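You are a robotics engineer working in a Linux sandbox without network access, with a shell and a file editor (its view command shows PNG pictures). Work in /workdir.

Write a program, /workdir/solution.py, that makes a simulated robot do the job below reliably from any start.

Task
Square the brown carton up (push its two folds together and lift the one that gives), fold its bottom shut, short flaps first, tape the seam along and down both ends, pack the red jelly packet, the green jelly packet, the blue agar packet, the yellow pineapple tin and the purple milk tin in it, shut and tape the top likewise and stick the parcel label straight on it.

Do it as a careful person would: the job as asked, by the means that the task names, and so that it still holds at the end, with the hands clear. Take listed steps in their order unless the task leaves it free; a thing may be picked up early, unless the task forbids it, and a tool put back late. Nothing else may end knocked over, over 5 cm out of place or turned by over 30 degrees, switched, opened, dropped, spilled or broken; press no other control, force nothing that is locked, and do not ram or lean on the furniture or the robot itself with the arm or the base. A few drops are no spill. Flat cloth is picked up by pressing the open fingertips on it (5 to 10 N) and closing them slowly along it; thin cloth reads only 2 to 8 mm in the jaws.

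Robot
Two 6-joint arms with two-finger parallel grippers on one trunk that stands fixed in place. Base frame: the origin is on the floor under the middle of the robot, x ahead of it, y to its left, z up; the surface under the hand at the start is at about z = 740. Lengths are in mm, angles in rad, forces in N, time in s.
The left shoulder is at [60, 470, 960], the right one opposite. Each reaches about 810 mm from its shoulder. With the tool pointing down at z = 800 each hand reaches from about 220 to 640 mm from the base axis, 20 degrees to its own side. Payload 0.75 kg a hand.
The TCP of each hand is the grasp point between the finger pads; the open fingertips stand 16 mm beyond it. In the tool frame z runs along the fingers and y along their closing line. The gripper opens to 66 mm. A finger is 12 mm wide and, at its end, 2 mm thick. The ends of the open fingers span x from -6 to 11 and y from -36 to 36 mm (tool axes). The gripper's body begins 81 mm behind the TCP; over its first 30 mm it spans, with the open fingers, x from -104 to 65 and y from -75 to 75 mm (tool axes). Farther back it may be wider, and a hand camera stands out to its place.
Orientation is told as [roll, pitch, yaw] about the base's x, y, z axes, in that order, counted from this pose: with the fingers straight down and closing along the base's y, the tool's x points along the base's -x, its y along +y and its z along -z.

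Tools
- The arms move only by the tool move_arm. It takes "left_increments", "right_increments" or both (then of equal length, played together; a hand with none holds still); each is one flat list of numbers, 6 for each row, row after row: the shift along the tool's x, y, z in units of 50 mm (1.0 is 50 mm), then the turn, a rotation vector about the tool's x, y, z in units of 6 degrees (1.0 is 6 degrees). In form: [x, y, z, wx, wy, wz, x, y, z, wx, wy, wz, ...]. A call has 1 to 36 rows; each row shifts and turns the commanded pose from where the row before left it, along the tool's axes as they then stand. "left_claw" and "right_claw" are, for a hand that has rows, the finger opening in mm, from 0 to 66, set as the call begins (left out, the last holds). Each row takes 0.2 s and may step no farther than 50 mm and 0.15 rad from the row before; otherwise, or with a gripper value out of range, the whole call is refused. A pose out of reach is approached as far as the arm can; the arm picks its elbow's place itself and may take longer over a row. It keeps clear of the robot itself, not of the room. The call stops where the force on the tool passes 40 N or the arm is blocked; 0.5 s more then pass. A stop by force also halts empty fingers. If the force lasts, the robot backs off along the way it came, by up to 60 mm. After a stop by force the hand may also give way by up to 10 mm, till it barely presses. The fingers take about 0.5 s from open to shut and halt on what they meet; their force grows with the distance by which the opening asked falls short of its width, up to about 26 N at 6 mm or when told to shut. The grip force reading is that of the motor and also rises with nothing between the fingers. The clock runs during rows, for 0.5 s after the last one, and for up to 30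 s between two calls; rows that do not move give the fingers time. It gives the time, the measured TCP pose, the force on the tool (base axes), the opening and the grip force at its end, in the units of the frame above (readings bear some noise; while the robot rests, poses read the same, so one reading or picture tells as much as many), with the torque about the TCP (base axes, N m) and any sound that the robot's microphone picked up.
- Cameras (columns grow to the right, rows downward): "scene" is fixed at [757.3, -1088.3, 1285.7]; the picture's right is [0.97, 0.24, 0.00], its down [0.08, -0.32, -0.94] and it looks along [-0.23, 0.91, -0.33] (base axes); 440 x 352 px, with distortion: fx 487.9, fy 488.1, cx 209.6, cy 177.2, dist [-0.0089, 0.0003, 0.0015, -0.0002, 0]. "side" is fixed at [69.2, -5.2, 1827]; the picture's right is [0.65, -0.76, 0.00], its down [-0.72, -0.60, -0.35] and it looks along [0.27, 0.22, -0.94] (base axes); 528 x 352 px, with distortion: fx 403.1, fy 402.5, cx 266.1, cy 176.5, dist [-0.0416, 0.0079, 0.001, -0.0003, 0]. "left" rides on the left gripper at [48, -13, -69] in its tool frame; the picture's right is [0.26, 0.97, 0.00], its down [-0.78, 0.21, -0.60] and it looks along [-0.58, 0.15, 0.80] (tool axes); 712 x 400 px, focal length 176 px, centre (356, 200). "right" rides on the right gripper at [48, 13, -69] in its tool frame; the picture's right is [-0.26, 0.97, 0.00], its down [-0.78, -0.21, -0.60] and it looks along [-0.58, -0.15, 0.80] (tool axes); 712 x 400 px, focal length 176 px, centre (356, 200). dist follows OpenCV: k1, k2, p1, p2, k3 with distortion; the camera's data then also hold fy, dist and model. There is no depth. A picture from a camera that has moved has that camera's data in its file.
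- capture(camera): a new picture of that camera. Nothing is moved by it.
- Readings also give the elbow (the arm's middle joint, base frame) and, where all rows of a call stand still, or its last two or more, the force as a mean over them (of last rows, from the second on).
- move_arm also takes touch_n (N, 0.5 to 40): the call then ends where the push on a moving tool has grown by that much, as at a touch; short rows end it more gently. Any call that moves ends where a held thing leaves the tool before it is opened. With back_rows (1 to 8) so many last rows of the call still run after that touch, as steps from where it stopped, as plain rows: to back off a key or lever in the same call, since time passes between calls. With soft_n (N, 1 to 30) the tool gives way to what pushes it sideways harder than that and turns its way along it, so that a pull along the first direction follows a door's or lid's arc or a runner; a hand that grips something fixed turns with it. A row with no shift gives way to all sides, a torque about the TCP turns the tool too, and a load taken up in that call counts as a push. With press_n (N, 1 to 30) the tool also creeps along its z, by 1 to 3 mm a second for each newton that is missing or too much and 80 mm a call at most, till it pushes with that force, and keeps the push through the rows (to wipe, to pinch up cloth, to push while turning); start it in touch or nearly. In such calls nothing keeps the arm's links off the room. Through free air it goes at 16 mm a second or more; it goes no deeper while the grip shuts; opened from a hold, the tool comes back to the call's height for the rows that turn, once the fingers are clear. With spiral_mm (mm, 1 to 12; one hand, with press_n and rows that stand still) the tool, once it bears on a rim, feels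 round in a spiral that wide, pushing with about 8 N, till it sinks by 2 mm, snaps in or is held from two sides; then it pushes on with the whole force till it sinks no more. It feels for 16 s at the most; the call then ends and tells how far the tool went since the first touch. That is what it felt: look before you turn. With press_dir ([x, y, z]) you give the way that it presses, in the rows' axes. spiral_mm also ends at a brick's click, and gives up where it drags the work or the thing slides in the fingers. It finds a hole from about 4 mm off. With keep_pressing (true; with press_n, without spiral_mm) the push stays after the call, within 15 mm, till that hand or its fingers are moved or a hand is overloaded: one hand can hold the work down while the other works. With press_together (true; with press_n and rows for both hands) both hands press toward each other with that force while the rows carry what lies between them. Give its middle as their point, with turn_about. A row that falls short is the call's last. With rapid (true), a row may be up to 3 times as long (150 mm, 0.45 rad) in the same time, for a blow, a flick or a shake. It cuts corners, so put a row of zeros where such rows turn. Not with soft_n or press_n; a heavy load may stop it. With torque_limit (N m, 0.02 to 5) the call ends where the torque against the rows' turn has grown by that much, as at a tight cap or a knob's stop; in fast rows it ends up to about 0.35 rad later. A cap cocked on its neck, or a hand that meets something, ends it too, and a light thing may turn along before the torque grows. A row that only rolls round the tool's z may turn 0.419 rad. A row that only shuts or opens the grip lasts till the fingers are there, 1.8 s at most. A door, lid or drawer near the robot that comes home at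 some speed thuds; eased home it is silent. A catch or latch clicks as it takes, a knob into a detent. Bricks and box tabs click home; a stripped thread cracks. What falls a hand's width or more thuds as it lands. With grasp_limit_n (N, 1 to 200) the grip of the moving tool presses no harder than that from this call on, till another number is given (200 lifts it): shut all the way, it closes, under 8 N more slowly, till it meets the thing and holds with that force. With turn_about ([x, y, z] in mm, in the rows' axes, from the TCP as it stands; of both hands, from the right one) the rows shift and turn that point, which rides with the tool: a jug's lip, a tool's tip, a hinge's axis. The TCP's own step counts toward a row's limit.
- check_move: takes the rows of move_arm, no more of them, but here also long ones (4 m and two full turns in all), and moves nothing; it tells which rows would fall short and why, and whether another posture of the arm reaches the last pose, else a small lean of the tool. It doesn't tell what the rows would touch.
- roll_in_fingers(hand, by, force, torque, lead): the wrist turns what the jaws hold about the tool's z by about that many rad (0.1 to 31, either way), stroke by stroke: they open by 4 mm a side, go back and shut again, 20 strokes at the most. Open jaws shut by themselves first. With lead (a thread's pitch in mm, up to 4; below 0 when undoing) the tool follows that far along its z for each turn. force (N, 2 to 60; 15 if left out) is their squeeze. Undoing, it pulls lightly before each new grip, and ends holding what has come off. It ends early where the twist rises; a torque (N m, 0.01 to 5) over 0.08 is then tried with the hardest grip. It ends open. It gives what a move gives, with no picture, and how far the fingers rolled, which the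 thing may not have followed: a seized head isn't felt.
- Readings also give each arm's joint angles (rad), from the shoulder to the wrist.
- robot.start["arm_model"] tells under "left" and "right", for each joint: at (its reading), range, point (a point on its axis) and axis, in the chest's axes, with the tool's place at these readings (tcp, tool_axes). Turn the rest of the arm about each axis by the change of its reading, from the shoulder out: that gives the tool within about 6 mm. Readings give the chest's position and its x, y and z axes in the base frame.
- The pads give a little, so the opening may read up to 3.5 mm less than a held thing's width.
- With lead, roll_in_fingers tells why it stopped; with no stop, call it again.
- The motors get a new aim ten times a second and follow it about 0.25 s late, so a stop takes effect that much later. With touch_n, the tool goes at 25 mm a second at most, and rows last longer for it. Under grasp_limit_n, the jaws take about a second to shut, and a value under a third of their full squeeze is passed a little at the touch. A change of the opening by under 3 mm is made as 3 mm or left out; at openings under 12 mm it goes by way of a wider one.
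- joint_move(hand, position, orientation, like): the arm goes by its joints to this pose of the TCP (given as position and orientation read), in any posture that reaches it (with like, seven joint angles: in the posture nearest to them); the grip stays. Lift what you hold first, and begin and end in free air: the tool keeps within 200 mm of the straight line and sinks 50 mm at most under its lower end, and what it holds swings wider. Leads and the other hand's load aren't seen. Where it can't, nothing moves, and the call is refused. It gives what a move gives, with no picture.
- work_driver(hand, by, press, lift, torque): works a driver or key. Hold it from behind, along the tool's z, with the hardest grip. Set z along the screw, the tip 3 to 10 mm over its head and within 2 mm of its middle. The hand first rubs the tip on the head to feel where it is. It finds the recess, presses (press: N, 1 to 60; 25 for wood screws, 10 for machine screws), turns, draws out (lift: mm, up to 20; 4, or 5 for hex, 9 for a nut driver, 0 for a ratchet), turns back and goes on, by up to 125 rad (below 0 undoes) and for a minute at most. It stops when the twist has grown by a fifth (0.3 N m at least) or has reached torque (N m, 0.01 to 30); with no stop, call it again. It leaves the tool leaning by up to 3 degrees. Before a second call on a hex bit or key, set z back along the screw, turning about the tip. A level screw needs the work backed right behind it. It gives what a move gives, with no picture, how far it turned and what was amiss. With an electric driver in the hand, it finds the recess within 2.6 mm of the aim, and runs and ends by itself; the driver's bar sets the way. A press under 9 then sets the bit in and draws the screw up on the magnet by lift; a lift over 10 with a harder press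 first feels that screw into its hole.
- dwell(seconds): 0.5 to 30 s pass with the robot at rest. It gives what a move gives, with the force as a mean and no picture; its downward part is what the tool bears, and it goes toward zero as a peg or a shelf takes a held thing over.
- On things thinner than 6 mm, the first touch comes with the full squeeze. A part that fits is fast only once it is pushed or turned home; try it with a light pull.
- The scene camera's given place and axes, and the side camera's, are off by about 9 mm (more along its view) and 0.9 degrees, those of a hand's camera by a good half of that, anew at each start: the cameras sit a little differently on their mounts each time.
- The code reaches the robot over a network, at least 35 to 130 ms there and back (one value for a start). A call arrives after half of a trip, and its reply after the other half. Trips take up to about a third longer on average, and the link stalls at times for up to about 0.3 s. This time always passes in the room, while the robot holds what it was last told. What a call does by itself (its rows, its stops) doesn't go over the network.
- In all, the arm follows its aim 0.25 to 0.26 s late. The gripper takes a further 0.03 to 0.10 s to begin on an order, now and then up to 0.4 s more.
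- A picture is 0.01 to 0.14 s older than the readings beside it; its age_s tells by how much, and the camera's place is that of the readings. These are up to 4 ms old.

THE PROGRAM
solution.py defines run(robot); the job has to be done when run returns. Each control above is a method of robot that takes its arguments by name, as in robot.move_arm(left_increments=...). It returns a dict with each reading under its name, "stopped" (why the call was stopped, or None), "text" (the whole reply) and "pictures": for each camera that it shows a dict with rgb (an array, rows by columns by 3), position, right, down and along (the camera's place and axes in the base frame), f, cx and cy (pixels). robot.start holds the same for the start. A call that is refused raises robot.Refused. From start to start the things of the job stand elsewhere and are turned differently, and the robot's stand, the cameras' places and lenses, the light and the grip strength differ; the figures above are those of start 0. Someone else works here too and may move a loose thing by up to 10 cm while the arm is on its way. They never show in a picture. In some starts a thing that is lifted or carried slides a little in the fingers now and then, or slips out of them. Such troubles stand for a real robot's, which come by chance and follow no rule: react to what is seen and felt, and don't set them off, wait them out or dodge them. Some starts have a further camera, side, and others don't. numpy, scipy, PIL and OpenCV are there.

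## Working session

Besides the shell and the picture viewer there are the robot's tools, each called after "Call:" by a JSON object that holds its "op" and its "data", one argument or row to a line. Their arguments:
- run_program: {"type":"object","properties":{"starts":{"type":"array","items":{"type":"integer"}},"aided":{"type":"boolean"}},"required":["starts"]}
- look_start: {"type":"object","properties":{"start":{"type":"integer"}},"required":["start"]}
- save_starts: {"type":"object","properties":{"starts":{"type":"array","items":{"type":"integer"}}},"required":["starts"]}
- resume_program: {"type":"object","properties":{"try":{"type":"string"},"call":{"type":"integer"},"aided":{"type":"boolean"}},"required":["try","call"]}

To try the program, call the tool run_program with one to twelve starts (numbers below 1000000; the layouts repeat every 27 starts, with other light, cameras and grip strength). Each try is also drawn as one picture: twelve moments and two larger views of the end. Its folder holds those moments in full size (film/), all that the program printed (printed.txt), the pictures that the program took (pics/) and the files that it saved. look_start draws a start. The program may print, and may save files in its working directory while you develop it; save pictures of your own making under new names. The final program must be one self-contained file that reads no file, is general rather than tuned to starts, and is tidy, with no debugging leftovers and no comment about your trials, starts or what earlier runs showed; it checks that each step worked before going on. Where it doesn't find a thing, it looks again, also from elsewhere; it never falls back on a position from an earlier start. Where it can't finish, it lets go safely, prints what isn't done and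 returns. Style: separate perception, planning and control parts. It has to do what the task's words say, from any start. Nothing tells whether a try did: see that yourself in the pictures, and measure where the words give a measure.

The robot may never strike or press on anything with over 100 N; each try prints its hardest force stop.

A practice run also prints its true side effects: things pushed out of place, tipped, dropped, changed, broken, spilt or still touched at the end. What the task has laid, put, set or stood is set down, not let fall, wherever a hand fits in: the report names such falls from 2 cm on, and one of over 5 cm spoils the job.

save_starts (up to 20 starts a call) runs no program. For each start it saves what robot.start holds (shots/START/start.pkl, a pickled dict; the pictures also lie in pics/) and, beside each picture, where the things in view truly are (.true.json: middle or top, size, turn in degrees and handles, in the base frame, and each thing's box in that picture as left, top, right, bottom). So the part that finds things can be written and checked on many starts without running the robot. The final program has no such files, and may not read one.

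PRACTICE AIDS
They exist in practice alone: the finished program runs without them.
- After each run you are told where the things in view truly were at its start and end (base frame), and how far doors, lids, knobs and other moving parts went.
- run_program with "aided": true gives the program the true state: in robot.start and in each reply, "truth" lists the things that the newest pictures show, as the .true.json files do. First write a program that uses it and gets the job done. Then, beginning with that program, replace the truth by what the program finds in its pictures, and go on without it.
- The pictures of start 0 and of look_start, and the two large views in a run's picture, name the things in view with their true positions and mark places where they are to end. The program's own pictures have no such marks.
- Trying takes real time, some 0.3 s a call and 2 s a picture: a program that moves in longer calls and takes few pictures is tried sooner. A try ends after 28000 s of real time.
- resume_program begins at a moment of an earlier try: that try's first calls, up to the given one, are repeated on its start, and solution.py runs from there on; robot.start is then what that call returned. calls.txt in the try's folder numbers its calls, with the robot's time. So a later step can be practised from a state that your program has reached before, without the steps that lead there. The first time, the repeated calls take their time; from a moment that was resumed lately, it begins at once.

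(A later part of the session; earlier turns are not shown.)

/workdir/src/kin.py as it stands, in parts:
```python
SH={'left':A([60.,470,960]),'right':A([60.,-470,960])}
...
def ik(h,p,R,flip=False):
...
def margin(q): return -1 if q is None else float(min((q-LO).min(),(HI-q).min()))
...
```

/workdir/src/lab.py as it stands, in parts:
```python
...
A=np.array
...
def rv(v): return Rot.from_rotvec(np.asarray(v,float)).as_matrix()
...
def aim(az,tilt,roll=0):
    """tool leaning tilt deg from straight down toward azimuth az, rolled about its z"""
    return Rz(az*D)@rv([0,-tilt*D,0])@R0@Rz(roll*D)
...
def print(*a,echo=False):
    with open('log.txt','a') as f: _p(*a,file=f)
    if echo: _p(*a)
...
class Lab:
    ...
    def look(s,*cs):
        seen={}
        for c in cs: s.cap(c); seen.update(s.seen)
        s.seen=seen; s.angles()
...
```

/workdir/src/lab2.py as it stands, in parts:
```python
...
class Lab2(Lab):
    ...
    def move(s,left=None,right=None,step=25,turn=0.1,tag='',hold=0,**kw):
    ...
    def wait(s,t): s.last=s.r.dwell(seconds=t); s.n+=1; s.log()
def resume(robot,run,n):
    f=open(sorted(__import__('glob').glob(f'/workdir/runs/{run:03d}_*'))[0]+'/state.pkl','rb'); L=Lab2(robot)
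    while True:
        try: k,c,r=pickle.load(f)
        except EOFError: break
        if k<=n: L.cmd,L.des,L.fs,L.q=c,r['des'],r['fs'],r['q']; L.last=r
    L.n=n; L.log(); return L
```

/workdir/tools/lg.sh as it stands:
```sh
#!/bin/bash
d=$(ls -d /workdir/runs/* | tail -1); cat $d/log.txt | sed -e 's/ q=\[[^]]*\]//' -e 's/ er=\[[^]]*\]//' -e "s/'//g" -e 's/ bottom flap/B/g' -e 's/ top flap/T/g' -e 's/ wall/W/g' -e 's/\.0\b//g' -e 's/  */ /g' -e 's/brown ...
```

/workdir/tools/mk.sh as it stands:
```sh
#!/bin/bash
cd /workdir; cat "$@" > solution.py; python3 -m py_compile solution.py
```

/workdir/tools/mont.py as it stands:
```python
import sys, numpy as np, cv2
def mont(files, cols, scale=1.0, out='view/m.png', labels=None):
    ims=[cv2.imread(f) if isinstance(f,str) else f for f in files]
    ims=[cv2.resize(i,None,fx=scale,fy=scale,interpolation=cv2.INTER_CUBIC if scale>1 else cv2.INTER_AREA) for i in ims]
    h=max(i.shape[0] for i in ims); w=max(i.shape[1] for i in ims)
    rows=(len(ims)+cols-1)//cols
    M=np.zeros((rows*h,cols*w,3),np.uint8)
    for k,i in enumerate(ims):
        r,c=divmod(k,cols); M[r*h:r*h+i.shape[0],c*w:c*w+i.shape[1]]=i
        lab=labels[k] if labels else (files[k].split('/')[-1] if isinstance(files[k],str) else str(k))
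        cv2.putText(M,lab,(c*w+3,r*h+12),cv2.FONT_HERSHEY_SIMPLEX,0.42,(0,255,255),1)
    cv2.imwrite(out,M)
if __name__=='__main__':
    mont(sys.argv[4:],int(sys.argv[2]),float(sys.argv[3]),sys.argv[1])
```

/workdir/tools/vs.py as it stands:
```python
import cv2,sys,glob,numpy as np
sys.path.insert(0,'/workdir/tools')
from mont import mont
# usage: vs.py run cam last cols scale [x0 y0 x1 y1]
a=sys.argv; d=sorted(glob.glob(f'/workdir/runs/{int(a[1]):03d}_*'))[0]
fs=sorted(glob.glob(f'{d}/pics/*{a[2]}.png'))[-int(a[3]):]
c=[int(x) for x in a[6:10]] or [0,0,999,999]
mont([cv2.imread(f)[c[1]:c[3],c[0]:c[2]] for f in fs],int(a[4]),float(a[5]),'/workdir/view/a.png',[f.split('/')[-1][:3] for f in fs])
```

```bash
cd /workdir; cat > tools/k.py <<'E'
exec(open('/workdir/src/lab.py').read()); exec(open('/workdir/src/kin.py').read())
np.set_printoptions(precision=2,suppress=True,linewidth=200)
def trace(h,P,show=True):
    out=[]
    for fl in (False,True):
        Q=[ik(h,p,R,fl) for p,R in P]
        if any(q is None for q in Q): out.append(None); continue
        Q=A(Q); Q[:,[3,5]]=np.unwrap(Q[:,[3,5]],axis=0)
        m=min(margin(q) for q in Q); out.append((m,Q))
        if show: print(h,'flip' if fl else 'norm','margin %.2f'%m,'|q5|min %.2f'%np.abs(Q[:,4]).min(),Q[0],Q[-1])
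    return out
E
python3 - <<'E'
exec(open('/workdir/tools/k.py').read())
for yc in (-90,20,110):
  print('yc',yc)
  for h,s in (('left',1),('right',-1)):
    for r0,r1 in ((0,-90*s),(0,90*s),(0,-180*s),(0,180*s),(180*s,0)):
        P=[(A([410,yc+s*121,880.]),aim(-90*s,88,r)) for r in np.linspace(r0,r1,13)]
        print(r0,r1,end=' '); 
        o=trace(h,P,False); print(h,[ (round(x[0],2),x[1][0][3:],x[1][-1][3:]) for x in o if x])
E
```

```text
yc -90
0 -90 left [(0.44, array([-2.06,  1.21,  2.61]), array([-2.06,  1.21,  1.04])), (0.45, array([ 1.08, -1.21, -0.53]), array([ 1.08, -1.21, -2.1 ]))]
0 90 left [(-1.13, array([-2.06,  1.21,  2.61]), array([-2.06,  1.21,  4.18])), (0.45, array([ 1.08, -1.21, -0.53]), array([ 1.08, -1.21,  1.04]))]
0 -180 left [(0.44, array([-2.06,  1.21,  2.61]), array([-2.06,  1.21, -0.53])), (-0.62, array([ 1.08, -1.21, -0.53]), array([ 1.08, -1.21, -3.67]))]
0 180 left [(-2.7, array([-2.06,  1.21,  2.61]), array([-2.06,  1.21,  5.75])), (0.44, array([ 1.08, -1.21, -0.53]), array([ 1.08, -1.21,  2.61]))]
180 0 left [(-0.62, array([-2.06,  1.21, -0.53]), array([-2.06,  1.21, -3.67])), (0.44, array([ 1.08, -1.21,  2.61]), array([ 1.08, -1.21, -0.53]))]
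0 90 right [(0.33, array([ 1.71,  1.47, -2.72]), array([ 1.71,  1.47, -1.15])), (0.36, array([-1.43, -1.47,  0.42]), array([-1.43, -1.47,  1.99]))]
0 -90 right [(-1.24, array([ 1.71,  1.47, -2.72]), array([ 1.71,  1.47, -4.29])), (0.36, array([-1.43, -1.47,  0.42]), array([-1.43, -1.47, -1.15]))]
0 180 right [(0.33, array([ 1.71,  1.47, -2.72]), array([1.71, 1.47, 0.42])), (-0.51, array([-1.43, -1.47,  0.42]), array([-1.43, -1.47,  3.56]))]
0 -180 right [(-2.81, array([ 1.71,  1.47, -2.72]), array([ 1.71,  1.47, -5.86])), (0.33, array([-1.43, -1.47,  0.42]), array([-1.43, -1.47, -2.72]))]
-180 0 right [(-0.51, array([1.71, 1.47, 0.42]), array([1.71, 1.47, 3.56])), (0.33, array([-1.43, -1.47, -2.72]), array([-1.43, -1.47,  0.42]))]
yc 20
0 -90 left [(0.36, array([-1.87,  1.38,  2.69]), array([-1.87,  1.38,  1.12])), (0.45, array([ 1.27, -1.38, -0.45]), array([ 1.27, -1.38, -2.02]))]
0 90 left [(-1.21, array([-1.87,  1.38,  2.69]), array([-1.87,  1.38,  4.26])), (0.45, array([ 1.27, -1.38, -0.45]), array([ 1.27, -1.38,  1.12]))]
0 -180 left [(0.36, array([-1.87,  1.38,  2.69]), array([-1.87,  1.38, -0.45])), (-0.54, array([ 1.27, -1.38, -0.45]), array([ 1.27, -1.38, -3.59]))]
0 180 left [(-2.78, array([-1.87,  1.38,  2.69]), array([-1.87,  1.38,  5.83])), (0.36, array([ 1.27, -1.38, -0.45]), array([ 1.27, -1.38,  2.69]))]
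180 0 left [(-0.54, array([-1.87,  1.38, -0.45]), array([-1.87,  1.38, -3.59])), (0.36, array([ 1.27, -1.38,  2.69]), array([ 1.27, -1.38, -0.45]))]
0 90 right [(0.39, array([ 1.95,  1.32, -2.67]), array([ 1.95,  1.32, -1.1 ])), (0.51, array([-1.19, -1.32,  0.47]), array([-1.19, -1.32,  2.05]))]
0 -90 right [(-1.18, array([ 1.95,  1.32, -2.67]), array([ 1.95,  1.32, -4.24])), (0.51, array([-1.19, -1.32,  0.47]), array([-1.19, -1.32, -1.1 ]))]
0 180 right [(0.39, array([ 1.95,  1.32, -2.67]), array([1.95, 1.32, 0.47])), (-0.56, array([-1.19, -1.32,  0.47]), array([-1.19, -1.32,  3.62]))]
0 -180 right [(-2.75, array([ 1.95,  1.32, -2.67]), array([ 1.95,  1.32, -5.81])), (0.39, array([-1.19, -1.32,  0.47]), array([-1.19, -1.32, -2.67]))]
-180 0 right [(-0.56, array([1.95, 1.32, 0.47]), array([1.95, 1.32, 3.62])), (0.39, array([-1.19, -1.32, -2.67]), array([-1.19, -1.32,  0.47]))]
yc 110
0 -90 left [(0.33, array([-1.66,  1.49,  2.73]), array([-1.66,  1.49,  1.15])), (0.34, array([ 1.48, -1.49, -0.42]), array([ 1.48, -1.49, -1.99]))]
0 90 left [(-1.24, array([-1.66,  1.49,  2.73]), array([-1.66,  1.49,  4.3 ])), (0.34, array([ 1.48, -1.49, -0.42]), array([ 1.48, -1.49,  1.15]))]
0 -180 left [(0.33, array([-1.66,  1.49,  2.73]), array([-1.66,  1.49, -0.42])), (-0.5, array([ 1.48, -1.49, -0.42]), array([ 1.48, -1.49, -3.56]))]
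0 180 left [(-2.81, array([-1.66,  1.49,  2.73]), array([-1.66,  1.49,  5.87])), (0.33, array([ 1.48, -1.49, -0.42]), array([ 1.48, -1.49,  2.73]))]
180 0 left [(-0.5, array([-1.66,  1.49, -0.42]), array([-1.66,  1.49, -3.56])), (0.33, array([ 1.48, -1.49,  2.73]), array([ 1.48, -1.49, -0.42]))]
0 90 right [(0.43, array([ 2.09,  1.18, -2.59]), array([ 2.09,  1.18, -1.02])), (0.43, array([-1.05, -1.18,  0.55]), array([-1.05, -1.18,  2.12]))]
0 -90 right [(-1.11, array([ 2.09,  1.18, -2.59]), array([ 2.09,  1.18, -4.16])), (0.43, array([-1.05, -1.18,  0.55]), array([-1.05, -1.18, -1.02]))]
0 180 right [(0.43, array([ 2.09,  1.18, -2.59]), array([2.09, 1.18, 0.55])), (-0.64, array([-1.05, -1.18,  0.55]), array([-1.05, -1.18,  3.69]))]
0 -180 right [(-2.68, array([ 2.09,  1.18, -2.59]), array([ 2.09,  1.18, -5.74])), (0.43, array([-1.05, -1.18,  0.55]), array([-1.05, -1.18, -2.59]))]
-180 0 right [(-0.64, array([2.09, 1.18, 0.55]), array([2.09, 1.18, 3.69])), (0.43, array([-1.05, -1.18, -2.59]), array([-1.05, -1.18,  0.55]))]
```

```bash
cd /workdir; cat > exp/t2.py <<'E'
Z=A([0,0,1.])
def run(robot):
    L=resume(robot,19,52)
    yaw=-95; U=A([np.cos(yaw*D),np.sin(yaw*D),0]); V=np.cross(Z,U)
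    C=A([443,22,740.])+9*U+78*Z-10*V
    def hands(C,yaw,tilt,roll,half):
        out={}
        for h,s in (('left',1),('right',-1)):
            az=yaw+(0 if s>0 else 180); R=aim(az,tilt,-s*roll); d=A([np.cos(az*D),np.sin(az*D),0])
            out[h]=(C-d*half-R@A([0,0,16]),R)
        return out
    def path(P): return {h:[p[h] for p in P] for h in SH}
    L.move(**path([hands(C+Z*30,yaw,60,0,145),hands(C,yaw,68,0,125)]),left_claw=40,right_claw=40); L.look('scene')
    L.move(**hands(C,yaw,68,0,92),step=6); L.look('scene')
    C2=A([410,20,740+131.])
    L.move(**path([hands(C+Z*40,yaw,75,0,92),hands(C+Z*70,yaw,90,10,92)]),step=12); L.look('scene')
    L.move(**hands(C2+Z*35,-92,90,45,92),step=12); L.look('scene')
    L.move(**hands(C2+Z*20,-90,90,90,92),step=12); L.look('scene')
    L.move(**hands(C2,-90,90,90,92),step=5); L.look('scene')
    L.move(**hands(C2,-90,90,90,135),step=5); L.look('scene')
    def ft(s,u,z,tilt): R=aim(-90*s,tilt); return (A([410,20+s*u,z])-R@A([0,0,16]),R)
    L.move(left=ft(1,140,950,35),right=ft(-1,140,950,35),left_claw=30,right_claw=30); L.look('scene')
    for ph,r in ((30,50),(60,45),(90,40),(115,34),(135,30)):
        L.move(**{h:ft(s,108-r*np.sin(ph*D),903+r*np.cos(ph*D),25) for h,s in (('left',1),('right',-1))},step=8,tag=str(ph)); L.look('scene')
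    L.move(left=ft(1,110,1000,25),right=ft(-1,110,1000,25),step=10); L.look('scene','left','right')
E
tools/mk.sh src/lab.py src/kin.py src/lab2.py exp/t2.py
```

```text
(no output)
```

Call:
{"op": "resume_program", "data": {
  "try": "019_start7",
  "call": 52,
  "aided": true
}}

```text
start 7: the program ran to its end; ended at 81 s after 30 calls; force stops 0; side effects: none; picture: runs/021_start7/film.png
truly, at the start (base frame, mm): brown carton middle [440.0, -13.0, 742.0], turned -96.0 degrees; red jelly packet middle [299.0, 198.0, 755.0], turned -99.0 degrees; brown carton inside top [401.0, -9.0, 818.0], turned -96.0 degrees; green jelly packet middle [414.0, 221.0, 755.0], turned -92.0 degrees; blue agar packet middle [407.0, 323.0, 752.0], turned -88.0 degrees; yellow pineapple tin middle [320.0, 332.0, 758.0], turned -97.0 degrees; purple milk tin middle [369.0, -496.0, 757.0], turned -90.0 degrees; parcel label middle [583.0, 287.0, 815.0], turned -105.0 degrees; brown carton back bottom flap middle [341.0, -153.0, 751.0], turned to 0.0 degrees (shut 90.0, open 0.0); brown carton front bottom flap middle [357.0, -4.0, 742.0], turned to 0.0 degrees (shut 90.0, open 0.0); brown carton left bottom flap middle [364.0, 26.0, 748.0], turned to 0.0 degrees (shut 90.0, open 0.0); brown carton back wall middle [425.0, -162.0, 751.0], turned to 178.0 degrees (shut 90.0, open 0.0); brown carton right bottom flap middle [342.0, -183.0, 744.0], turned to -0.0 degrees (shut 90.0, open 0.0); brown carton left wall middle [444.0, 17.0, 748.0], turned to 2.0 degrees (shut 90.0, open 0.0); brown carton right wall middle [421.0, -192.0, 744.0], turned to 2.0 degrees (shut 90.0, open 0.0); brown carton back top flap middle [508.0, -171.0, 751.0], turned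 to 0.0 degrees (shut 90.0, open 0.0)
truly, at the end (base frame, mm): brown carton middle [447.0, 51.0, 742.0], turned -90.0 degrees; red jelly packet middle [299.0, 198.0, 755.0], turned -99.0 degrees; green jelly packet middle [414.0, 221.0, 755.0], turned -92.0 degrees; blue agar packet middle [407.0, 323.0, 752.0], turned -88.0 degrees; yellow pineapple tin middle [320.0, 332.0, 758.0], turned -97.0 degrees; purple milk tin middle [369.0, -496.0, 757.0], turned -90.0 degrees; parcel label middle [583.0, 287.0, 815.0], turned -105.0 degrees; brown carton back wall middle [447.0, 4.0, 888.0], turned to 108.3 degrees (shut 90.0, open 0.0); brown carton back bottom flap middle [363.0, 5.0, 887.0], turned to 1.6 degrees (shut 90.0, open 0.0); brown carton back top flap middle [531.0, 4.0, 888.0], turned to 0.0 degrees (shut 90.0, open 0.0); brown carton left wall middle [447.0, 134.0, 816.0], turned to 71.7 degrees (shut 90.0, open 0.0); brown carton left bottom flap middle [368.0, 135.0, 816.0], turned to 0.0 degrees (shut 90.0, open 0.0); brown carton right wall middle [447.0, -79.0, 814.0], turned to 71.7 degrees (shut 90.0, open 0.0); brown carton right bottom flap middle [367.0, -79.0, 814.0], turned to -0.0 degrees (shut 90.0, open 0.0); brown carton left top flap middle [527.0, 134.0, 816.0], turned to 0.0 degrees (shut 90.0, open 0.0); brown carton right top flap middle [527.0, -79.0, 814.0], turned to -0.0 degrees (shut 90.0, open 0.0)
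truly, parts that move: brown carton back bottom flap turns from 90 (shut) to 0 (open) degrees: 0 at the start, 0 to 2.3 on the way, 1.6 at the end; brown carton front bottom flap turns from 90 (shut) to 0 (open) degrees: 0 at the start, 0 to 0 on the way, 0 at the end; brown carton left bottom flap turns from 90 (shut) to 0 (open) degrees: 0 at the start, 0 to 0 on the way, 0 at the end; brown carton back wall turns from 90 (shut) to 0 (open) degrees: 178 at the start, 96.6 to 178 on the way, 108.3 at the end; brown carton right bottom flap turns from 90 (shut) to 0 (open) degrees: -0 at the start, -0 to -0 on the way, -0 at the end; brown carton left wall turns from 90 (shut) to 0 (open) degrees: 2 at the start, 2 to 83.4 on the way, 71.7 at the end; brown carton right wall turns from 90 (shut) to 0 (open) degrees: 2 at the start, 2 to 83.4 on the way, 71.7 at the end; brown carton back top flap turns from 90 (shut) to 0 (open) degrees: 0 at the start, 0 to 0 on the way, 0 at the end
```

```bash
cd /workdir; tools/lg.sh; python3 tools/vs.py 21 scene 14 5 1 100 20 380 260
```

```text
#53 l p=[444 154 823] e=[-0.6 0.4 -0.8] F=[-7 2 4] g=40/0 
#53 r p=[ 420 -125 825] e=[-0.5 0.2 0.8] F=[-4 -2 3] g=40/0 
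 {rightW: 83.4} [(C, [443, 22, 742], -95, 0)]
#55 l p=[443 123 823] e=[ 1.6 3.1 -1. ] F=[-7 4 4] g=40/0 
#55 r p=[424 -95 823] e=[ 1.6 -2.8 -1.1] F=[-5 -5 4] g=40/0 
 {frontT: 1.1, rightW: 54.1} [(C, [440, 35, 765], -95, 13)]
#57 l p=[443 123 887] e=[ 0.9 1.3 -1.2] F=[-5 2 4] g=40/0 
#57 r p=[423 -96 887] e=[ 0.2 -2. -1. ] F=[ 0 -1 3] g=40/0 
 {rightW: 53.8} [(C, [435, 53, 772], -98, 17)]
#59 l p=[418 132 908] e=[3.8 3.9 2. ] F=[ 8 -1 -7] g=40/0 
#59 r p=[406 -89 908] e=[-0.2 -1.4 1.6] F=[ 5 2 -7] g=40/0 
 {rightW: 54.7} [(C, [425, 58, 775], -103, 19)]
#61 l p=[412 131 890] e=[ 2.2 2.8 -0.6] F=[2 2 3] g=40/0 
#61 r p=[411 -89 891] e=[ 0.6 -1.2 -0.3] F=[-5 -3 3] g=40/0 
 {rightW: 48.2} [(C, [445, 60, 780], -91, 22)]
#63 l p=[412 131 870] e=[ 2.1 2.9 -1.2] F=[-5 4 5] g=40/0 
#63 r p=[412 -90 870] e=[ 2.1 -1.6 -0.6] F=[-5 -3 4] g=40/0 
 {rightW: 46.3} [(C, [447, 58, 779], -90, 21)]
#65 l p=[410 171 871] e=[-0.2 0.4 0.2] F=[ 6 -2 -8] g=40/0 
#65 r p=[ 409 -131 873] e=[-0.6 0.2 1.8] F=[ 6 3 -7] g=40/0 
 {rightW: 76.8} [(C, [447, 51, 742], -90, 0)]
#67 l p=[410 169 962] e=[-0.1 -0.2 -0.9] F=[ 1 0 -4] g=30/0 
#67 r p=[ 411 -128 965] e=[0.9 1.5 1.7] F=[ 3 2 -4] g=30/0 
 {rightW: 76.8} [(C, [447, 51, 742], -90, 0)]
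#69 30 l p=[409 109 961] e=[-0.9 -0.7 -0.2] F=[-6 6 -2] g=30/0 
#69 30 r p=[411 -69 961] e=[0.6 0.4 0.5] F=[-6 -6 -2] g=30/0 
 {rightW: 76.8} [(C, [447, 51, 742], -90, 0)]
#71 60 l p=[411 97 940] e=[ 0.7 1.1 -0.2] F=[-6 5 1] g=30/0 
#71 60 r p=[411 -55 941] e=[0.7 0.6 1.3] F=[-7 -6 -1] g=30/0 
 {rightW: 76.8} [(C, [447, 51, 742], -90, 0)]
#73 90 l p=[410 95 917] e=[ 0.5 0.2 -0.6] F=[0 1 2] g=30/0 
#73 90 r p=[410 -54 918] e=[0.3 0.7 0.1] F=[ 0 -1 3] g=30/0 
 {rightW: 76.8} [(C, [447, 51, 742], -90, 0)]
#75 115 l p=[409 95 909] e=[-0.8 -9.2 6.3] F=[ 6 -8 12] g=30/0 
#75 115 r p=[409 -60 910] e=[-1.1 3.9 7.2] F=[4 4 9] g=30/1 
 {backB: 2.3, rightW: 75.4} [(C, [447, 51, 742], -90, 0)]
#77 135 l p=[406 102 908] e=[ -4.3 -11.8 11.8] F=[ 7 -10 6] g=30/0 
#77 135 r p=[409 -68 909] e=[-1.4 6. 12.7] F=[6 6 5] g=30/0 
 {backB: 2.3, rightW: 72.7} [(C, [447, 51, 742], -90, 0)]
#79 l p=[ 410 137 1012] e=[ 0. 0.1 -2. ] F=[ 0 -1 -4] g=30/0 
#79 r p=[ 410 -96 1015] e=[-0.4 0.9 0.2] F=[ 2 1 -5] g=30/0 
 {backB: 1.6, rightW: 71.7} [(C, [447, 51, 742], -90, 0)]
```

View /workdir/view/a.png

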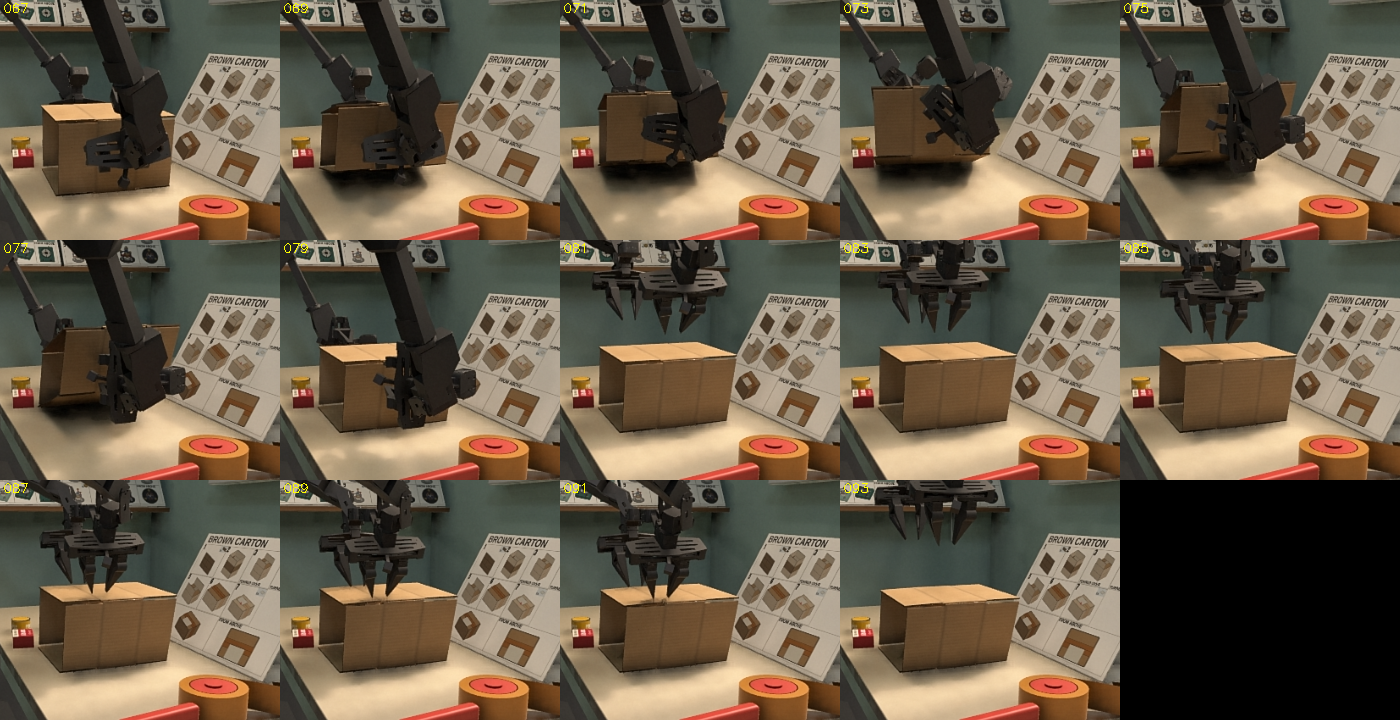

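```bash
cd /workdir; cat > exp/t3.py <<'E'
Z=A([0,0,1.])
def run(robot):
    L=resume(robot,19,52)
    def box(yaw): U=A([np.cos(yaw*D),np.sin(yaw*D),0]); return U,np.cross(Z,U)
    U,V=box(-95); G=A([443,22,740.])+10*U+80*Z-103*V
    def hands(G,yaw,tilt,back=0):
        U,V=box(yaw); R=aim(yaw+90,tilt)
        return {h:(G-s*104*U-back*R[:,2],R) for h,s in (('left',1),('right',-1))}
    def path(P): return {h:[p[h] for p in P] for h in SH}
    L.move(left=(L.des['left'][0]+Z*120,aim(-95,30)),right=(L.des['right'][0]+Z*60,aim(85,20)))
    L.move(**path([hands(G+Z*130-V*50,-95,30),hands(G,-95,50,50)]),left_claw=40,right_claw=40); L.look('scene','left','right')
    L.move(**hands(G,-95,50),step=10); L.look('scene')
    L.move(**hands(G,-95,50),left_claw=0,right_claw=0,hold=5,grasp_limit_n=8); L.look('scene')
    G2=A([400,10,740+121+103.])
    def at(a,tilt,up):
        k=a/90; c=A([443,22,0])*(1-k)+A([400,10,0])*k; an=a*D
        off=-103*np.cos(an)*A([1,0,0]); z=max(0,(121+103)*np.sin(an)+80*np.cos(an))
        return hands(A([c[0],c[1]-10*(1-k)*.0,740+z+up])+off,-95+5*k,tilt)
    for a,t in ((15,50),(30,45),(45,30),(60,15),(75,0),(90,-15)):
        L.move(**at(a,t,15),step=15,tag=str(a)); L.look('scene')
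    L.wait(3); L.look('scene')
    L.move(**at(90,-15,0),step=5); L.look('scene')
    L.move(**at(90,-15,0),left_claw=40,right_claw=40,hold=4); L.look('scene')
    L.move(**at(90,0,45),step=10); L.look('scene','left','right')
E
tools/mk.sh src/lab.py src/kin.py src/lab2.py exp/t3.py
```

```text
(no output)
```

Call:
{"op": "resume_program", "data": {
  "try": "019_start7",
  "call": 52,
  "aided": true
}}

```text
start 7: the program ran to its end; ended at 82 s after 31 calls; force stops 0; side effects: none; picture: runs/022_start7/film.png
truly, at the start (base frame, mm): brown carton middle [440.0, -13.0, 742.0], turned -96.0 degrees; red jelly packet middle [299.0, 198.0, 755.0], turned -99.0 degrees; brown carton inside top [401.0, -9.0, 818.0], turned -96.0 degrees; green jelly packet middle [414.0, 221.0, 755.0], turned -92.0 degrees; blue agar packet middle [407.0, 323.0, 752.0], turned -88.0 degrees; yellow pineapple tin middle [320.0, 332.0, 758.0], turned -97.0 degrees; purple milk tin middle [369.0, -496.0, 757.0], turned -90.0 degrees; parcel label middle [583.0, 287.0, 815.0], turned -105.0 degrees; brown carton back bottom flap middle [341.0, -153.0, 751.0], turned to 0.0 degrees (shut 90.0, open 0.0); brown carton front bottom flap middle [357.0, -4.0, 742.0], turned to 0.0 degrees (shut 90.0, open 0.0); brown carton left bottom flap middle [364.0, 26.0, 748.0], turned to 0.0 degrees (shut 90.0, open 0.0); brown carton back wall middle [425.0, -162.0, 751.0], turned to 178.0 degrees (shut 90.0, open 0.0); brown carton right bottom flap middle [342.0, -183.0, 744.0], turned to -0.0 degrees (shut 90.0, open 0.0); brown carton left wall middle [444.0, 17.0, 748.0], turned to 2.0 degrees (shut 90.0, open 0.0); brown carton right wall middle [421.0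, -192.0, 744.0], turned to 2.0 degrees (shut 90.0, open 0.0); brown carton back top flap middle [508.0, -171.0, 751.0], turned to 0.0 degrees (shut 90.0, open 0.0)
truly, at the end (base frame, mm): brown carton middle [457.0, 17.0, 861.0], turned -90.0 degrees; red jelly packet middle [299.0, 198.0, 755.0], turned -99.0 degrees; brown carton inside top [534.0, 17.0, 901.0], turned -90.0 degrees; green jelly packet middle [414.0, 221.0, 755.0], turned -92.0 degrees; blue agar packet middle [407.0, 323.0, 752.0], turned -88.0 degrees; yellow pineapple tin middle [320.0, 332.0, 758.0], turned -97.0 degrees; purple milk tin middle [369.0, -496.0, 757.0], turned -90.0 degrees; parcel label middle [583.0, 287.0, 815.0], turned -105.0 degrees; brown carton front bottom flap middle [456.0, 17.0, 945.0], turned to -1.3 degrees (shut 90.0, open 0.0); brown carton left bottom flap middle [533.0, 119.0, 941.0], turned to 1.1 degrees (shut 90.0, open 0.0); brown carton right bottom flap middle [534.0, -93.0, 941.0], turned to 0.5 degrees (shut 90.0, open 0.0); brown carton left wall middle [533.0, 120.0, 861.0], turned to 87.1 degrees (shut 90.0, open 0.0); brown carton right wall middle [534.0, -94.0, 861.0], turned to 87.1 degrees (shut 90.0, open 0.0); brown carton back bottom flap middle [610.0, 10.0, 945.0], turned to 0.0 degrees (shut 90.0, open 0.0); brown carton front top flap middle [457.0, 17.0, 778.0], turned to 0.8 degrees (shut 90.0, open 0.0); brown carton left top flap middle [533.0, 120.0, 782.0], turned to -0.0 degrees (shut 90.0, open 0.0)
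truly, parts that move: brown carton back bottom flap turns from 90 (shut) to 0 (open) degrees: 0 at the start, 0 to 0 on the way, 0 at the end; brown carton front bottom flap turns from 90 (shut) to 0 (open) degrees: 0 at the start, -1.4 to 0.6 on the way, -1.3 at the end; brown carton left bottom flap turns from 90 (shut) to 0 (open) degrees: 0 at the start, 0 to 4.5 on the way, 1.1 at the end; brown carton back wall turns from 90 (shut) to 0 (open) degrees: 178 at the start, 89.8 to 178 on the way, 91.9 at the end; brown carton right bottom flap turns from 90 (shut) to 0 (open) degrees: -0 at the start, -0 to 2.2 on the way, 0.5 at the end; brown carton left wall turns from 90 (shut) to 0 (open) degrees: 2 at the start, 2 to 90.2 on the way, 87.1 at the end; brown carton right wall turns from 90 (shut) to 0 (open) degrees: 2 at the start, 2 to 90.2 on the way, 87.1 at the end; brown carton back top flap turns from 90 (shut) to 0 (open) degrees: 0 at the start, 0 to 0 on the way, 0 at the end
```

```bash
cd /workdir; tools/lg.sh; python3 tools/vs.py 22 scene 13 5 0.9 60 0 380 260
```

```text
#53 l p=[456 137 923] e=[-0.4 -0.9 0.1] F=[ 0 -1 -5] g=56/0 
#53 r p=[ 424 -163 950] e=[-0.2 0.5 0.5] F=[ 1 1 -5] g=56/0 
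#54 l p=[310 129 852] e=[-0. 0.6 -0.6] F=[ 0 -2 3] g=40/0 
#54 r p=[291 -79 852] e=[-1.2 -0.1 -0.4] F=[0 1 3] g=40/0 
 {rightW: 83.4} [(C, [443, 22, 742], -95, 0)]
#58 l p=[348 125 820] e=[-0.2 -0. -0.2] F=[-2 6 3] g=40/0 
#58 r p=[330 -82 820] e=[-0.1 0.4 -0.5] F=[-3 -5 2] g=40/0 
 {rightW: 83.4} [(C, [443, 22, 742], -95, 0)]
#60 l p=[352 126 819] e=[ 3.3 1.1 -1.4] F=[-1 4 2] g=3/9 
#60 r p=[334 -84 819] e=[ 3.3 -1.2 -1. ] F=[-1 -2 3] g=3/8 
 {leftB: 3.4, rightW: 90.2} [(C, [446, 16, 742], -95, 1)]
#62 15 l p=[346 127 889] e=[ 1.7 2.9 -0.9] F=[ 0 2 -6] g=3/10 
#62 15 r p=[331 -87 890] e=[ 2. -3. 0.1] F=[ 1 -1 -5] g=3/9 
 {leftB: 1.7, rightW: 89.8} [(C, [441, 17, 812], -94, 0)]
#64 30 l p=[347 125 934] e=[ 1.6 2.9 -2. ] F=[ 1 2 -6] g=3/9 
#64 30 r p=[336 -88 936] e=[ 2.7 -2.5 -0.5] F=[ 1 -1 -5] g=3/9 
 {leftB: 1.9, rightW: 89.5} [(C, [437, 18, 848], -93, 5)]
#66 45 l p=[355 124 969] e=[ 2.1 3.6 -1.1] F=[-2 6 -3] g=3/9 
#66 45 r p=[347 -91 969] e=[ 2.5 -2.9 -0.9] F=[ 1 0 -4] g=3/9 
 {leftB: 1.7, rightB: 1.1, rightW: 89.6} [(C, [421, 18, 860], -91, 21)]
#68 60 l p=[368 121 988] e=[ 2.4 2.9 -1.1] F=[-5 8 -2] g=3/9 
#68 60 r p=[362 -93 988] e=[ 2.5 -2.9 -1.2] F=[-5 -8 -4] g=3/9 
 {leftB: 1.3, rightB: 1.7, rightW: 89.8} [(C, [405, 17, 864], -90, 36)]
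#70 75 l p=[384 119 990] e=[ 1.9 2.9 -2.3] F=[-8 9 -4] g=3/9 
#70 75 r p=[381 -95 990] e=[ 2.2 -3.1 -1.6] F=[-6 -9 -4] g=3/9 
 {rightB: 2.2, rightW: 89.8} [(C, [389, 16, 860], -89, 51)]
#72 90 l p=[402 117 977] e=[ 2.1 3.1 -2. ] F=[-10 11 -3] g=3/9 
#72 90 r p=[403 -97 980] e=[ 3. -3.4 0.7] F=[-7 -9 -2] g=3/9 
 {rightB: 1.4, rightW: 89} [(C, [378, 15, 850], -89, 65)]
 {rightB: 1.5, rightW: 89} [(C, [378, 15, 850], -89, 65)]
#76 l p=[402 116 968] e=[2.5 2.1 3.5] F=[ 3 -1 12] g=4/6 
#76 r p=[402 -96 977] e=[ 1.6 -1.7 12.6] F=[ 7 6 13] g=3/9 
 {leftB: 4.5, rightB: 1, rightW: 88.1} [(C, [375, 16, 845], -89, 66)]
#78 l p=[402 117 968] e=[2.4 3.3 3.7] F=[-4 4 -3] g=40/0 
#78 r p=[401 -96 977] e=[ 1.4 -2.3 12.7] F=[-5 -4 -2] g=40/0 
 {frontB: -1.4, leftB: 1.1, rightW: 87.1} [(C, [410, 16, 859], -90, 77)]
#80 l p=[ 400 114 1010] e=[ 0.5 -0.1 0.6] F=[ 11 -11 3] g=40/0 
#80 r p=[ 400 -93 1010] e=[0.3 0.6 1.2] F=[10 11 4] g=40/0 
 {frontB: -1.3, leftB: 1.1, rightW: 87.1} [(C, [457, 17, 861], -90, 90)]
```

View /workdir/view/a.png

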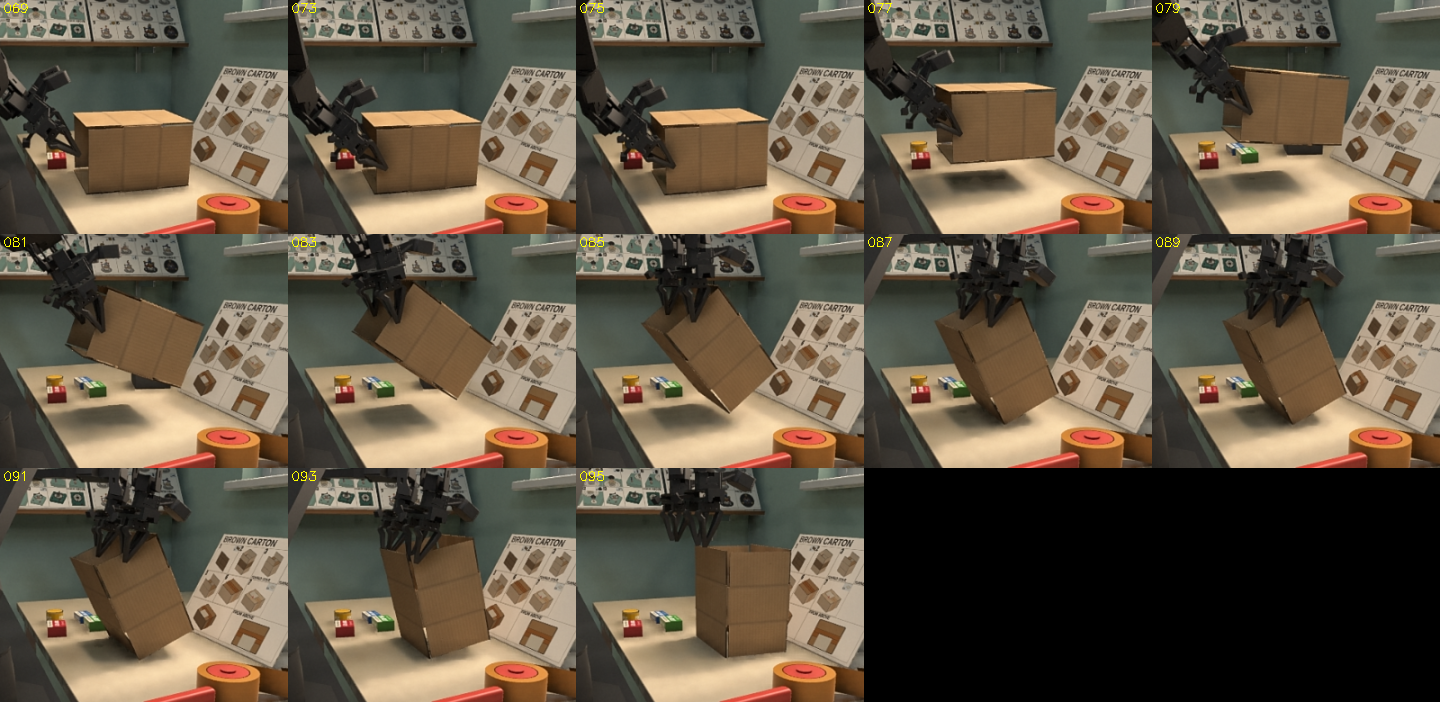

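```bash
cd /workdir; cat tools/reach.py; cat exp/g3.py; ls view; ls runs/012_start0/pics runs/014_start0/pics | head -60
```

```text
exec(open('/workdir/src/lab.py').read()); exec(open('/workdir/src/kin.py').read()); exec(open('/workdir/src/lab2.py').read())
Z=A([0,0,1.])
def tool(roller,t,lean,al,variant,ga=215):
    a=-Z*np.cos(lean*D)-t*np.sin(lean*D); b=-t*np.cos(lean*D)+Z*np.sin(lean*D); n=np.cross(a,b)
    sg=-1 if variant in 'AC' else 1
    z=sg*n*np.cos(al*D)+a*np.sin(al*D)
    y=b if variant in 'AB' else -b
    return roller-ga*a+33*b,frame(z,y=y)
def stroke(c,psi,top,al,variant,l0=-5,l1=50):
    t=A([np.cos(psi*D),np.sin(psi*D),0]); C=A([*c,top])
    way=[(-135,-55,l0),(-117,-55,l0),(-117,0,l0),(-105,12,l0+5),(-50,12,20),(0,12,30),(50,12,40),(105,12,l1),(117,0,l1),(117,-60,l1),(140,-60,l1)]
    return [tool(C+s*t+h*Z,t,l,al,variant) for s,h,l in way]
def check(P):
    best=None
    for flip in (0,1):
        q=ik('right',*P[0],flip); Q=[]
        for p,R in P:
            if q is None: break
            q=near('right',p,R,q); Q.append(q)
        if q is None: continue
        Q=A(Q); m=min(margin(x) for x in Q); jump=np.abs(np.diff(Q,axis=0)).max(); L=max(np.linalg.norm(fk('right',x)[3]-SH['right']) for x in Q)
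        r=(m if jump<1.2 else -1,L,np.abs(Q[:,4]).min(),jump,Q)
        if best is None or r[0]>best[0]: best=r
    return best
if __name__=='__main__':
  for variant in 'ACB':
    for al in (15,30,45):
        out=[]
        for psi in (range(120,200,10) if variant!='B' else range(-90,-10,10)):
            r=[check(stroke((400,20),psi,top,al,variant)) for top in (831,906)]
            if all(r): out.append(f'{psi}: m{min(x[0] for x in r):.2f} L{max(x[1] for x in r):.0f} p{min(x[2] for x in r):.2f}')
        print(variant,al,' | '.join(out))
Z=A([0,0,1.]); X=A([1.,0,0]); Y=A([0,1.,0])
def gun(L):
    g=L.truth['red tape gun']; p,R=L.pose('right'); c=A(g['centre']); h=A(g['handles'][0])
    print('   gun',c,'in tool: c',R.T@(c-p),'h',R.T@(h-p),[t for n,t in L.seen.items() if 'tape' in n and 'gun' not in n],L.truth['brown carton back wall']['centre'])
def run(robot):
    L=resume(robot,12,12)
    ro=A([-82.6,-33,230])
    def at(y,z,lean):
        R=Rx(lean*D)@aim(0,-18); return (A([420,y,765+z])-R@ro,R)
    L.move(right=at(-280,70,20))
    L.move(right=at(70,50,30))
    L.jm('left',(480,200,900),aim(-100,30)); L.move(left=[((480,180,790),aim(-100,30)),((480,180,762),aim(-100,30))],step=12)
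    def lk(): L.cap('left'); L.cap('side'); gun(L)
    L.move(right=at(70,15,30),hold=3)
    L.move(right=at(70,-10,30),step=5,hold=3); lk()
    L.move(right=at(40,-10,30),step=5,hold=3); lk()
    L.move(right=at(-30,-10,30),step=8,hold=3); lk()
    L.move(right=at(-70,20,25),step=8,hold=3); lk()
    L.move(right=at(-130,40,25),step=8,hold=3); lk()
    L.move(right=at(-200,40,10),step=8,hold=3); lk()
a.png
b.png
runs/012_start0/pics:
000_left.json
000_left.png
000_right.json
000_right.png
000_scene.json
000_scene.png
000_side.json
000_side.png
008_scene.json
008_scene.png
010_scene.json
010_scene.png
012_scene.json
012_scene.png
014_scene.json
014_scene.png
016_scene.json
016_scene.png
019_scene.json
019_scene.png
021_scene.json
021_scene.png
023_scene.json
023_scene.png
024_right.json
024_right.png

runs/014_start0/pics:
017_scene.json
017_scene.png
026_left.json
026_left.png
027_side.json
027_side.png
029_left.json
029_left.png
030_side.json
030_side.png
033_left.json
033_left.png
034_side.json
034_side.png
036_left.json
036_left.png
037_side.json
037_side.png
040_left.json
040_left.png
041_side.json
041_side.png
043_left.json
043_left.png
044_side.json
044_side.png
```

```bash
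cd /workdir; python3 - <<'E'
import cv2,glob,sys
sys.path.insert(0,'tools')
from mont import mont
a=cv2.imread('shots/0/pics/000_side.png')[190:320,370:480]
b=cv2.imread('shots/0/pics/000_scene.png')[220:310,95:265]
ims=[cv2.resize(a,None,fx=4,fy=4,interpolation=cv2.INTER_CUBIC),cv2.resize(b,None,fx=4,fy=4,interpolation=cv2.INTER_CUBIC)]
import numpy as np
H=max(i.shape[0] for i in ims)
cv2.imwrite('view/a.png',np.hstack([np.pad(i,((0,H-i.shape[0]),(0,0),(0,0))) for i in ims]))
E
cat exp/g1.py exp/g2.py; ls runs/011_start0/pics | tr '\n' ' '
```

```text
def run(robot):
    L=Lab2(robot)
    G=A([460,-165,740.]); a=A([np.cos(10*D),np.sin(10*D),0]); b=A([-a[1],a[0],0]); Z=A([0,0,1.])
    L.jm('left',(350,420,1000),aim(0,0))
    L.jm('right',G-80*a-17*b+150*Z,aim(10,0))
    for al,aa,z in ((0,-55,20),(25,-70,19),(45,-85,20)):
        R=aim(10,al); p=G+aa*a-17*b+z*Z
        L.move(right=[(p+90*Z,R)],right_claw=50)
        L.move(right=[(p+20*Z,R),(p,R)],step=12,tag=f'al{al}')
        L.look('right')
        L.claw('right',0,n=6)
        L.look('right')
        L.move(right=(p+80*Z,R),step=10,hold=5,tag='lift')
        L.look('right','scene')
        L.wait(5); L.look('right')
        L.move(right=(p,R),step=10,tag='down')
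        L.claw('right',50)
        L.move(right=(p+90*Z,R),step=20)
        L.look('right')
        g=L.truth['red tape gun']; print(g)
Z=A([0,0,1.]); X=A([1.,0,0]); Y=A([0,1.,0])
def gun(L):
    g=L.truth['red tape gun']; p,R=L.pose('right'); c=A(g['centre']); h=A(g['handles'][0])
    print('   gun',c,g['yaw'],g['tilt'],g['foot_top_z'],'in tool: c',R.T@(c-p),'h',R.T@(h-p),[n for n in L.seen if 'tape' in n and 'gun' not in n])
def run(robot):
    L=Lab2(robot)
    G=A([460,-165,740.]); a=A([np.cos(10*D),np.sin(10*D),0]); b=A([-a[1],a[0],0])
    L.jm('left',(350,420,1000),aim(0,0))
    L.jm('right',G-90*a-17*b+150*Z,aim(10,0))
    R=aim(10,0); p=G-90*a-17*b+28*Z
    L.move(right=[(p+40*Z,R),(p,R)],step=15,right_claw=50)
    L.claw('right',0,n=6)
    L.move(right=[(p+a*(1-np.cos(t*D))*231*.6+Z*231*np.sin(t*D),R) for t in (15,30,45,60,75)],step=15)
    L.cap('scene'); gun(L)
    L.move(right=((480,-200,1040),R),hold=4)
    L.cap('scene'); gun(L)
    L.move(right=((450,-420,1040),aim(0,0)),hold=4)
    L.cap('scene'); gun(L)
    L.move(right=((450,-420,1040),aim(0,-20)),hold=4)
    L.cap('scene'); gun(L)
    L.move(right=((450,-420,1040),aim(0,0)),hold=4)
    L.cap('scene'); gun(L)
    L.move(right=((450,-420,1040),aim(-90,25,90)),hold=4)
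    L.cap('scene'); gun(L)
    L.move(right=((450,-420,1040),aim(90,45,-90)),hold=4)
    L.cap('scene'); gun(L)
    L.move(right=((450,-420,1040),aim(0,0)),hold=4)
    L.cap('scene'); gun(L); L.cap('right')
000_left.json 000_left.png 000_right.json 000_right.png 000_scene.json 000_scene.png 000_side.json 000_side.png 006_right.json 006_right.png 008_right.json 008_right.png 011_right.json 011_right.png 012_scene.json 012_scene.png 015_right.json 015_right.png 020_right.json 020_right.png 023_right.json 023_right.png 026_right.json 026_right.png 028_right.json 028_right.png 029_scene.json 029_scene.png 032_right.json 032_right.png 037_right.json 037_right.png 040_right.json 040_right.png 043_right.json 043_right.png 045_right.json 045_right.png 046_scene.json 046_scene.png 049_right.json 049_right.png 054_right.json 054_right.png 
```

View /workdir/view/a.png

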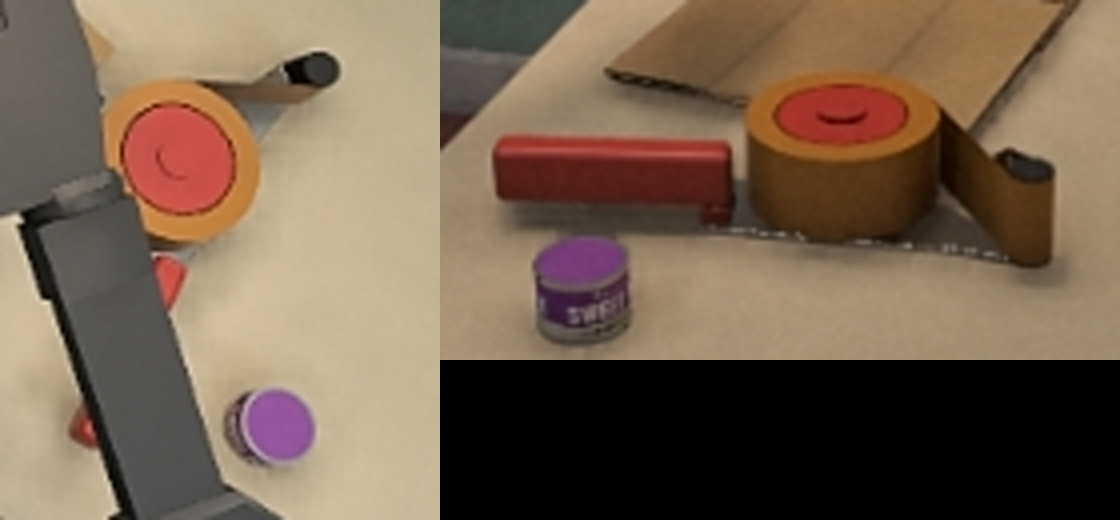

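```bash
cd /workdir; cat > exp/t4.py <<'E'
Z=A([0,0,1.])
def box(yaw): U=A([np.cos(yaw*D),np.sin(yaw*D),0]); return U,np.cross(Z,U)
def path(P): return {h:[p[h] for p in P] for h in SH}
def run(robot):
    L=resume(robot,22,53)
    U,V=box(-95); C0=A([443,22,740.])+10*U+78*Z
    def hands(C,yaw,a,t0=60,back=0,half=105):
        U,V=box(yaw); R=aim(yaw+90,t0-a); G=C+rv(-a*D*U)@(-102*V)
        return {h:(G-s*half*U-back*R[:,2],R) for h,s in (('left',1),('right',-1))}
    L.move(**path([hands(C0+Z*130-V*50,-95,0,30),hands(C0,-95,0,55,45),hands(C0,-95,0,60,25)]),left_claw=40,right_claw=40)
    L.move(**hands(C0,-95,0),step=10)
    L.move(**hands(C0,-95,0),left_claw=0,right_claw=0,hold=5,grasp_limit_n=12); L.look('scene')
    C1=A([392,-5,740+121.])
    def at(a):
        k=a/90; c=C0*(1-k)+C1*k; c[2]=740+121*np.sin(a*D)+77*np.cos(a*D)+15
        return hands(c,-95+10*k,a)
    L.move(**path([at(a) for a in range(0,91,10)]),step=15); L.look('scene')
    L.move(**hands(C1-Z*2,-85,90),step=5); L.look('scene')
    L.move(**hands(C1,-85,90),left_claw=20,right_claw=20,hold=4); L.look('scene')
    L.move(**path([hands(C1,-85,90,t) for t in (80,100,110)])); L.look('scene')
    L.move(**hands(C1,-85,90,110),left_claw=0,right_claw=0,hold=5); L.look('scene')
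    C2=A([410,0,861.])
    L.move(**path([hands(C1+Z*8,-85,90,110),hands(C2+Z*8,-60,90,110),hands(C2-Z*2,-60,90,110)]),step=10); L.look('scene')
    L.move(**hands(C2,-60,90,110),left_claw=30,right_claw=30,hold=4); L.look('scene')
    L.move(**hands(C2+Z*45,-60,90,110)); L.look('scene','left','right')
E
tools/mk.sh src/lab.py src/kin.py src/lab2.py exp/t4.py
```

```text
(no output)
```

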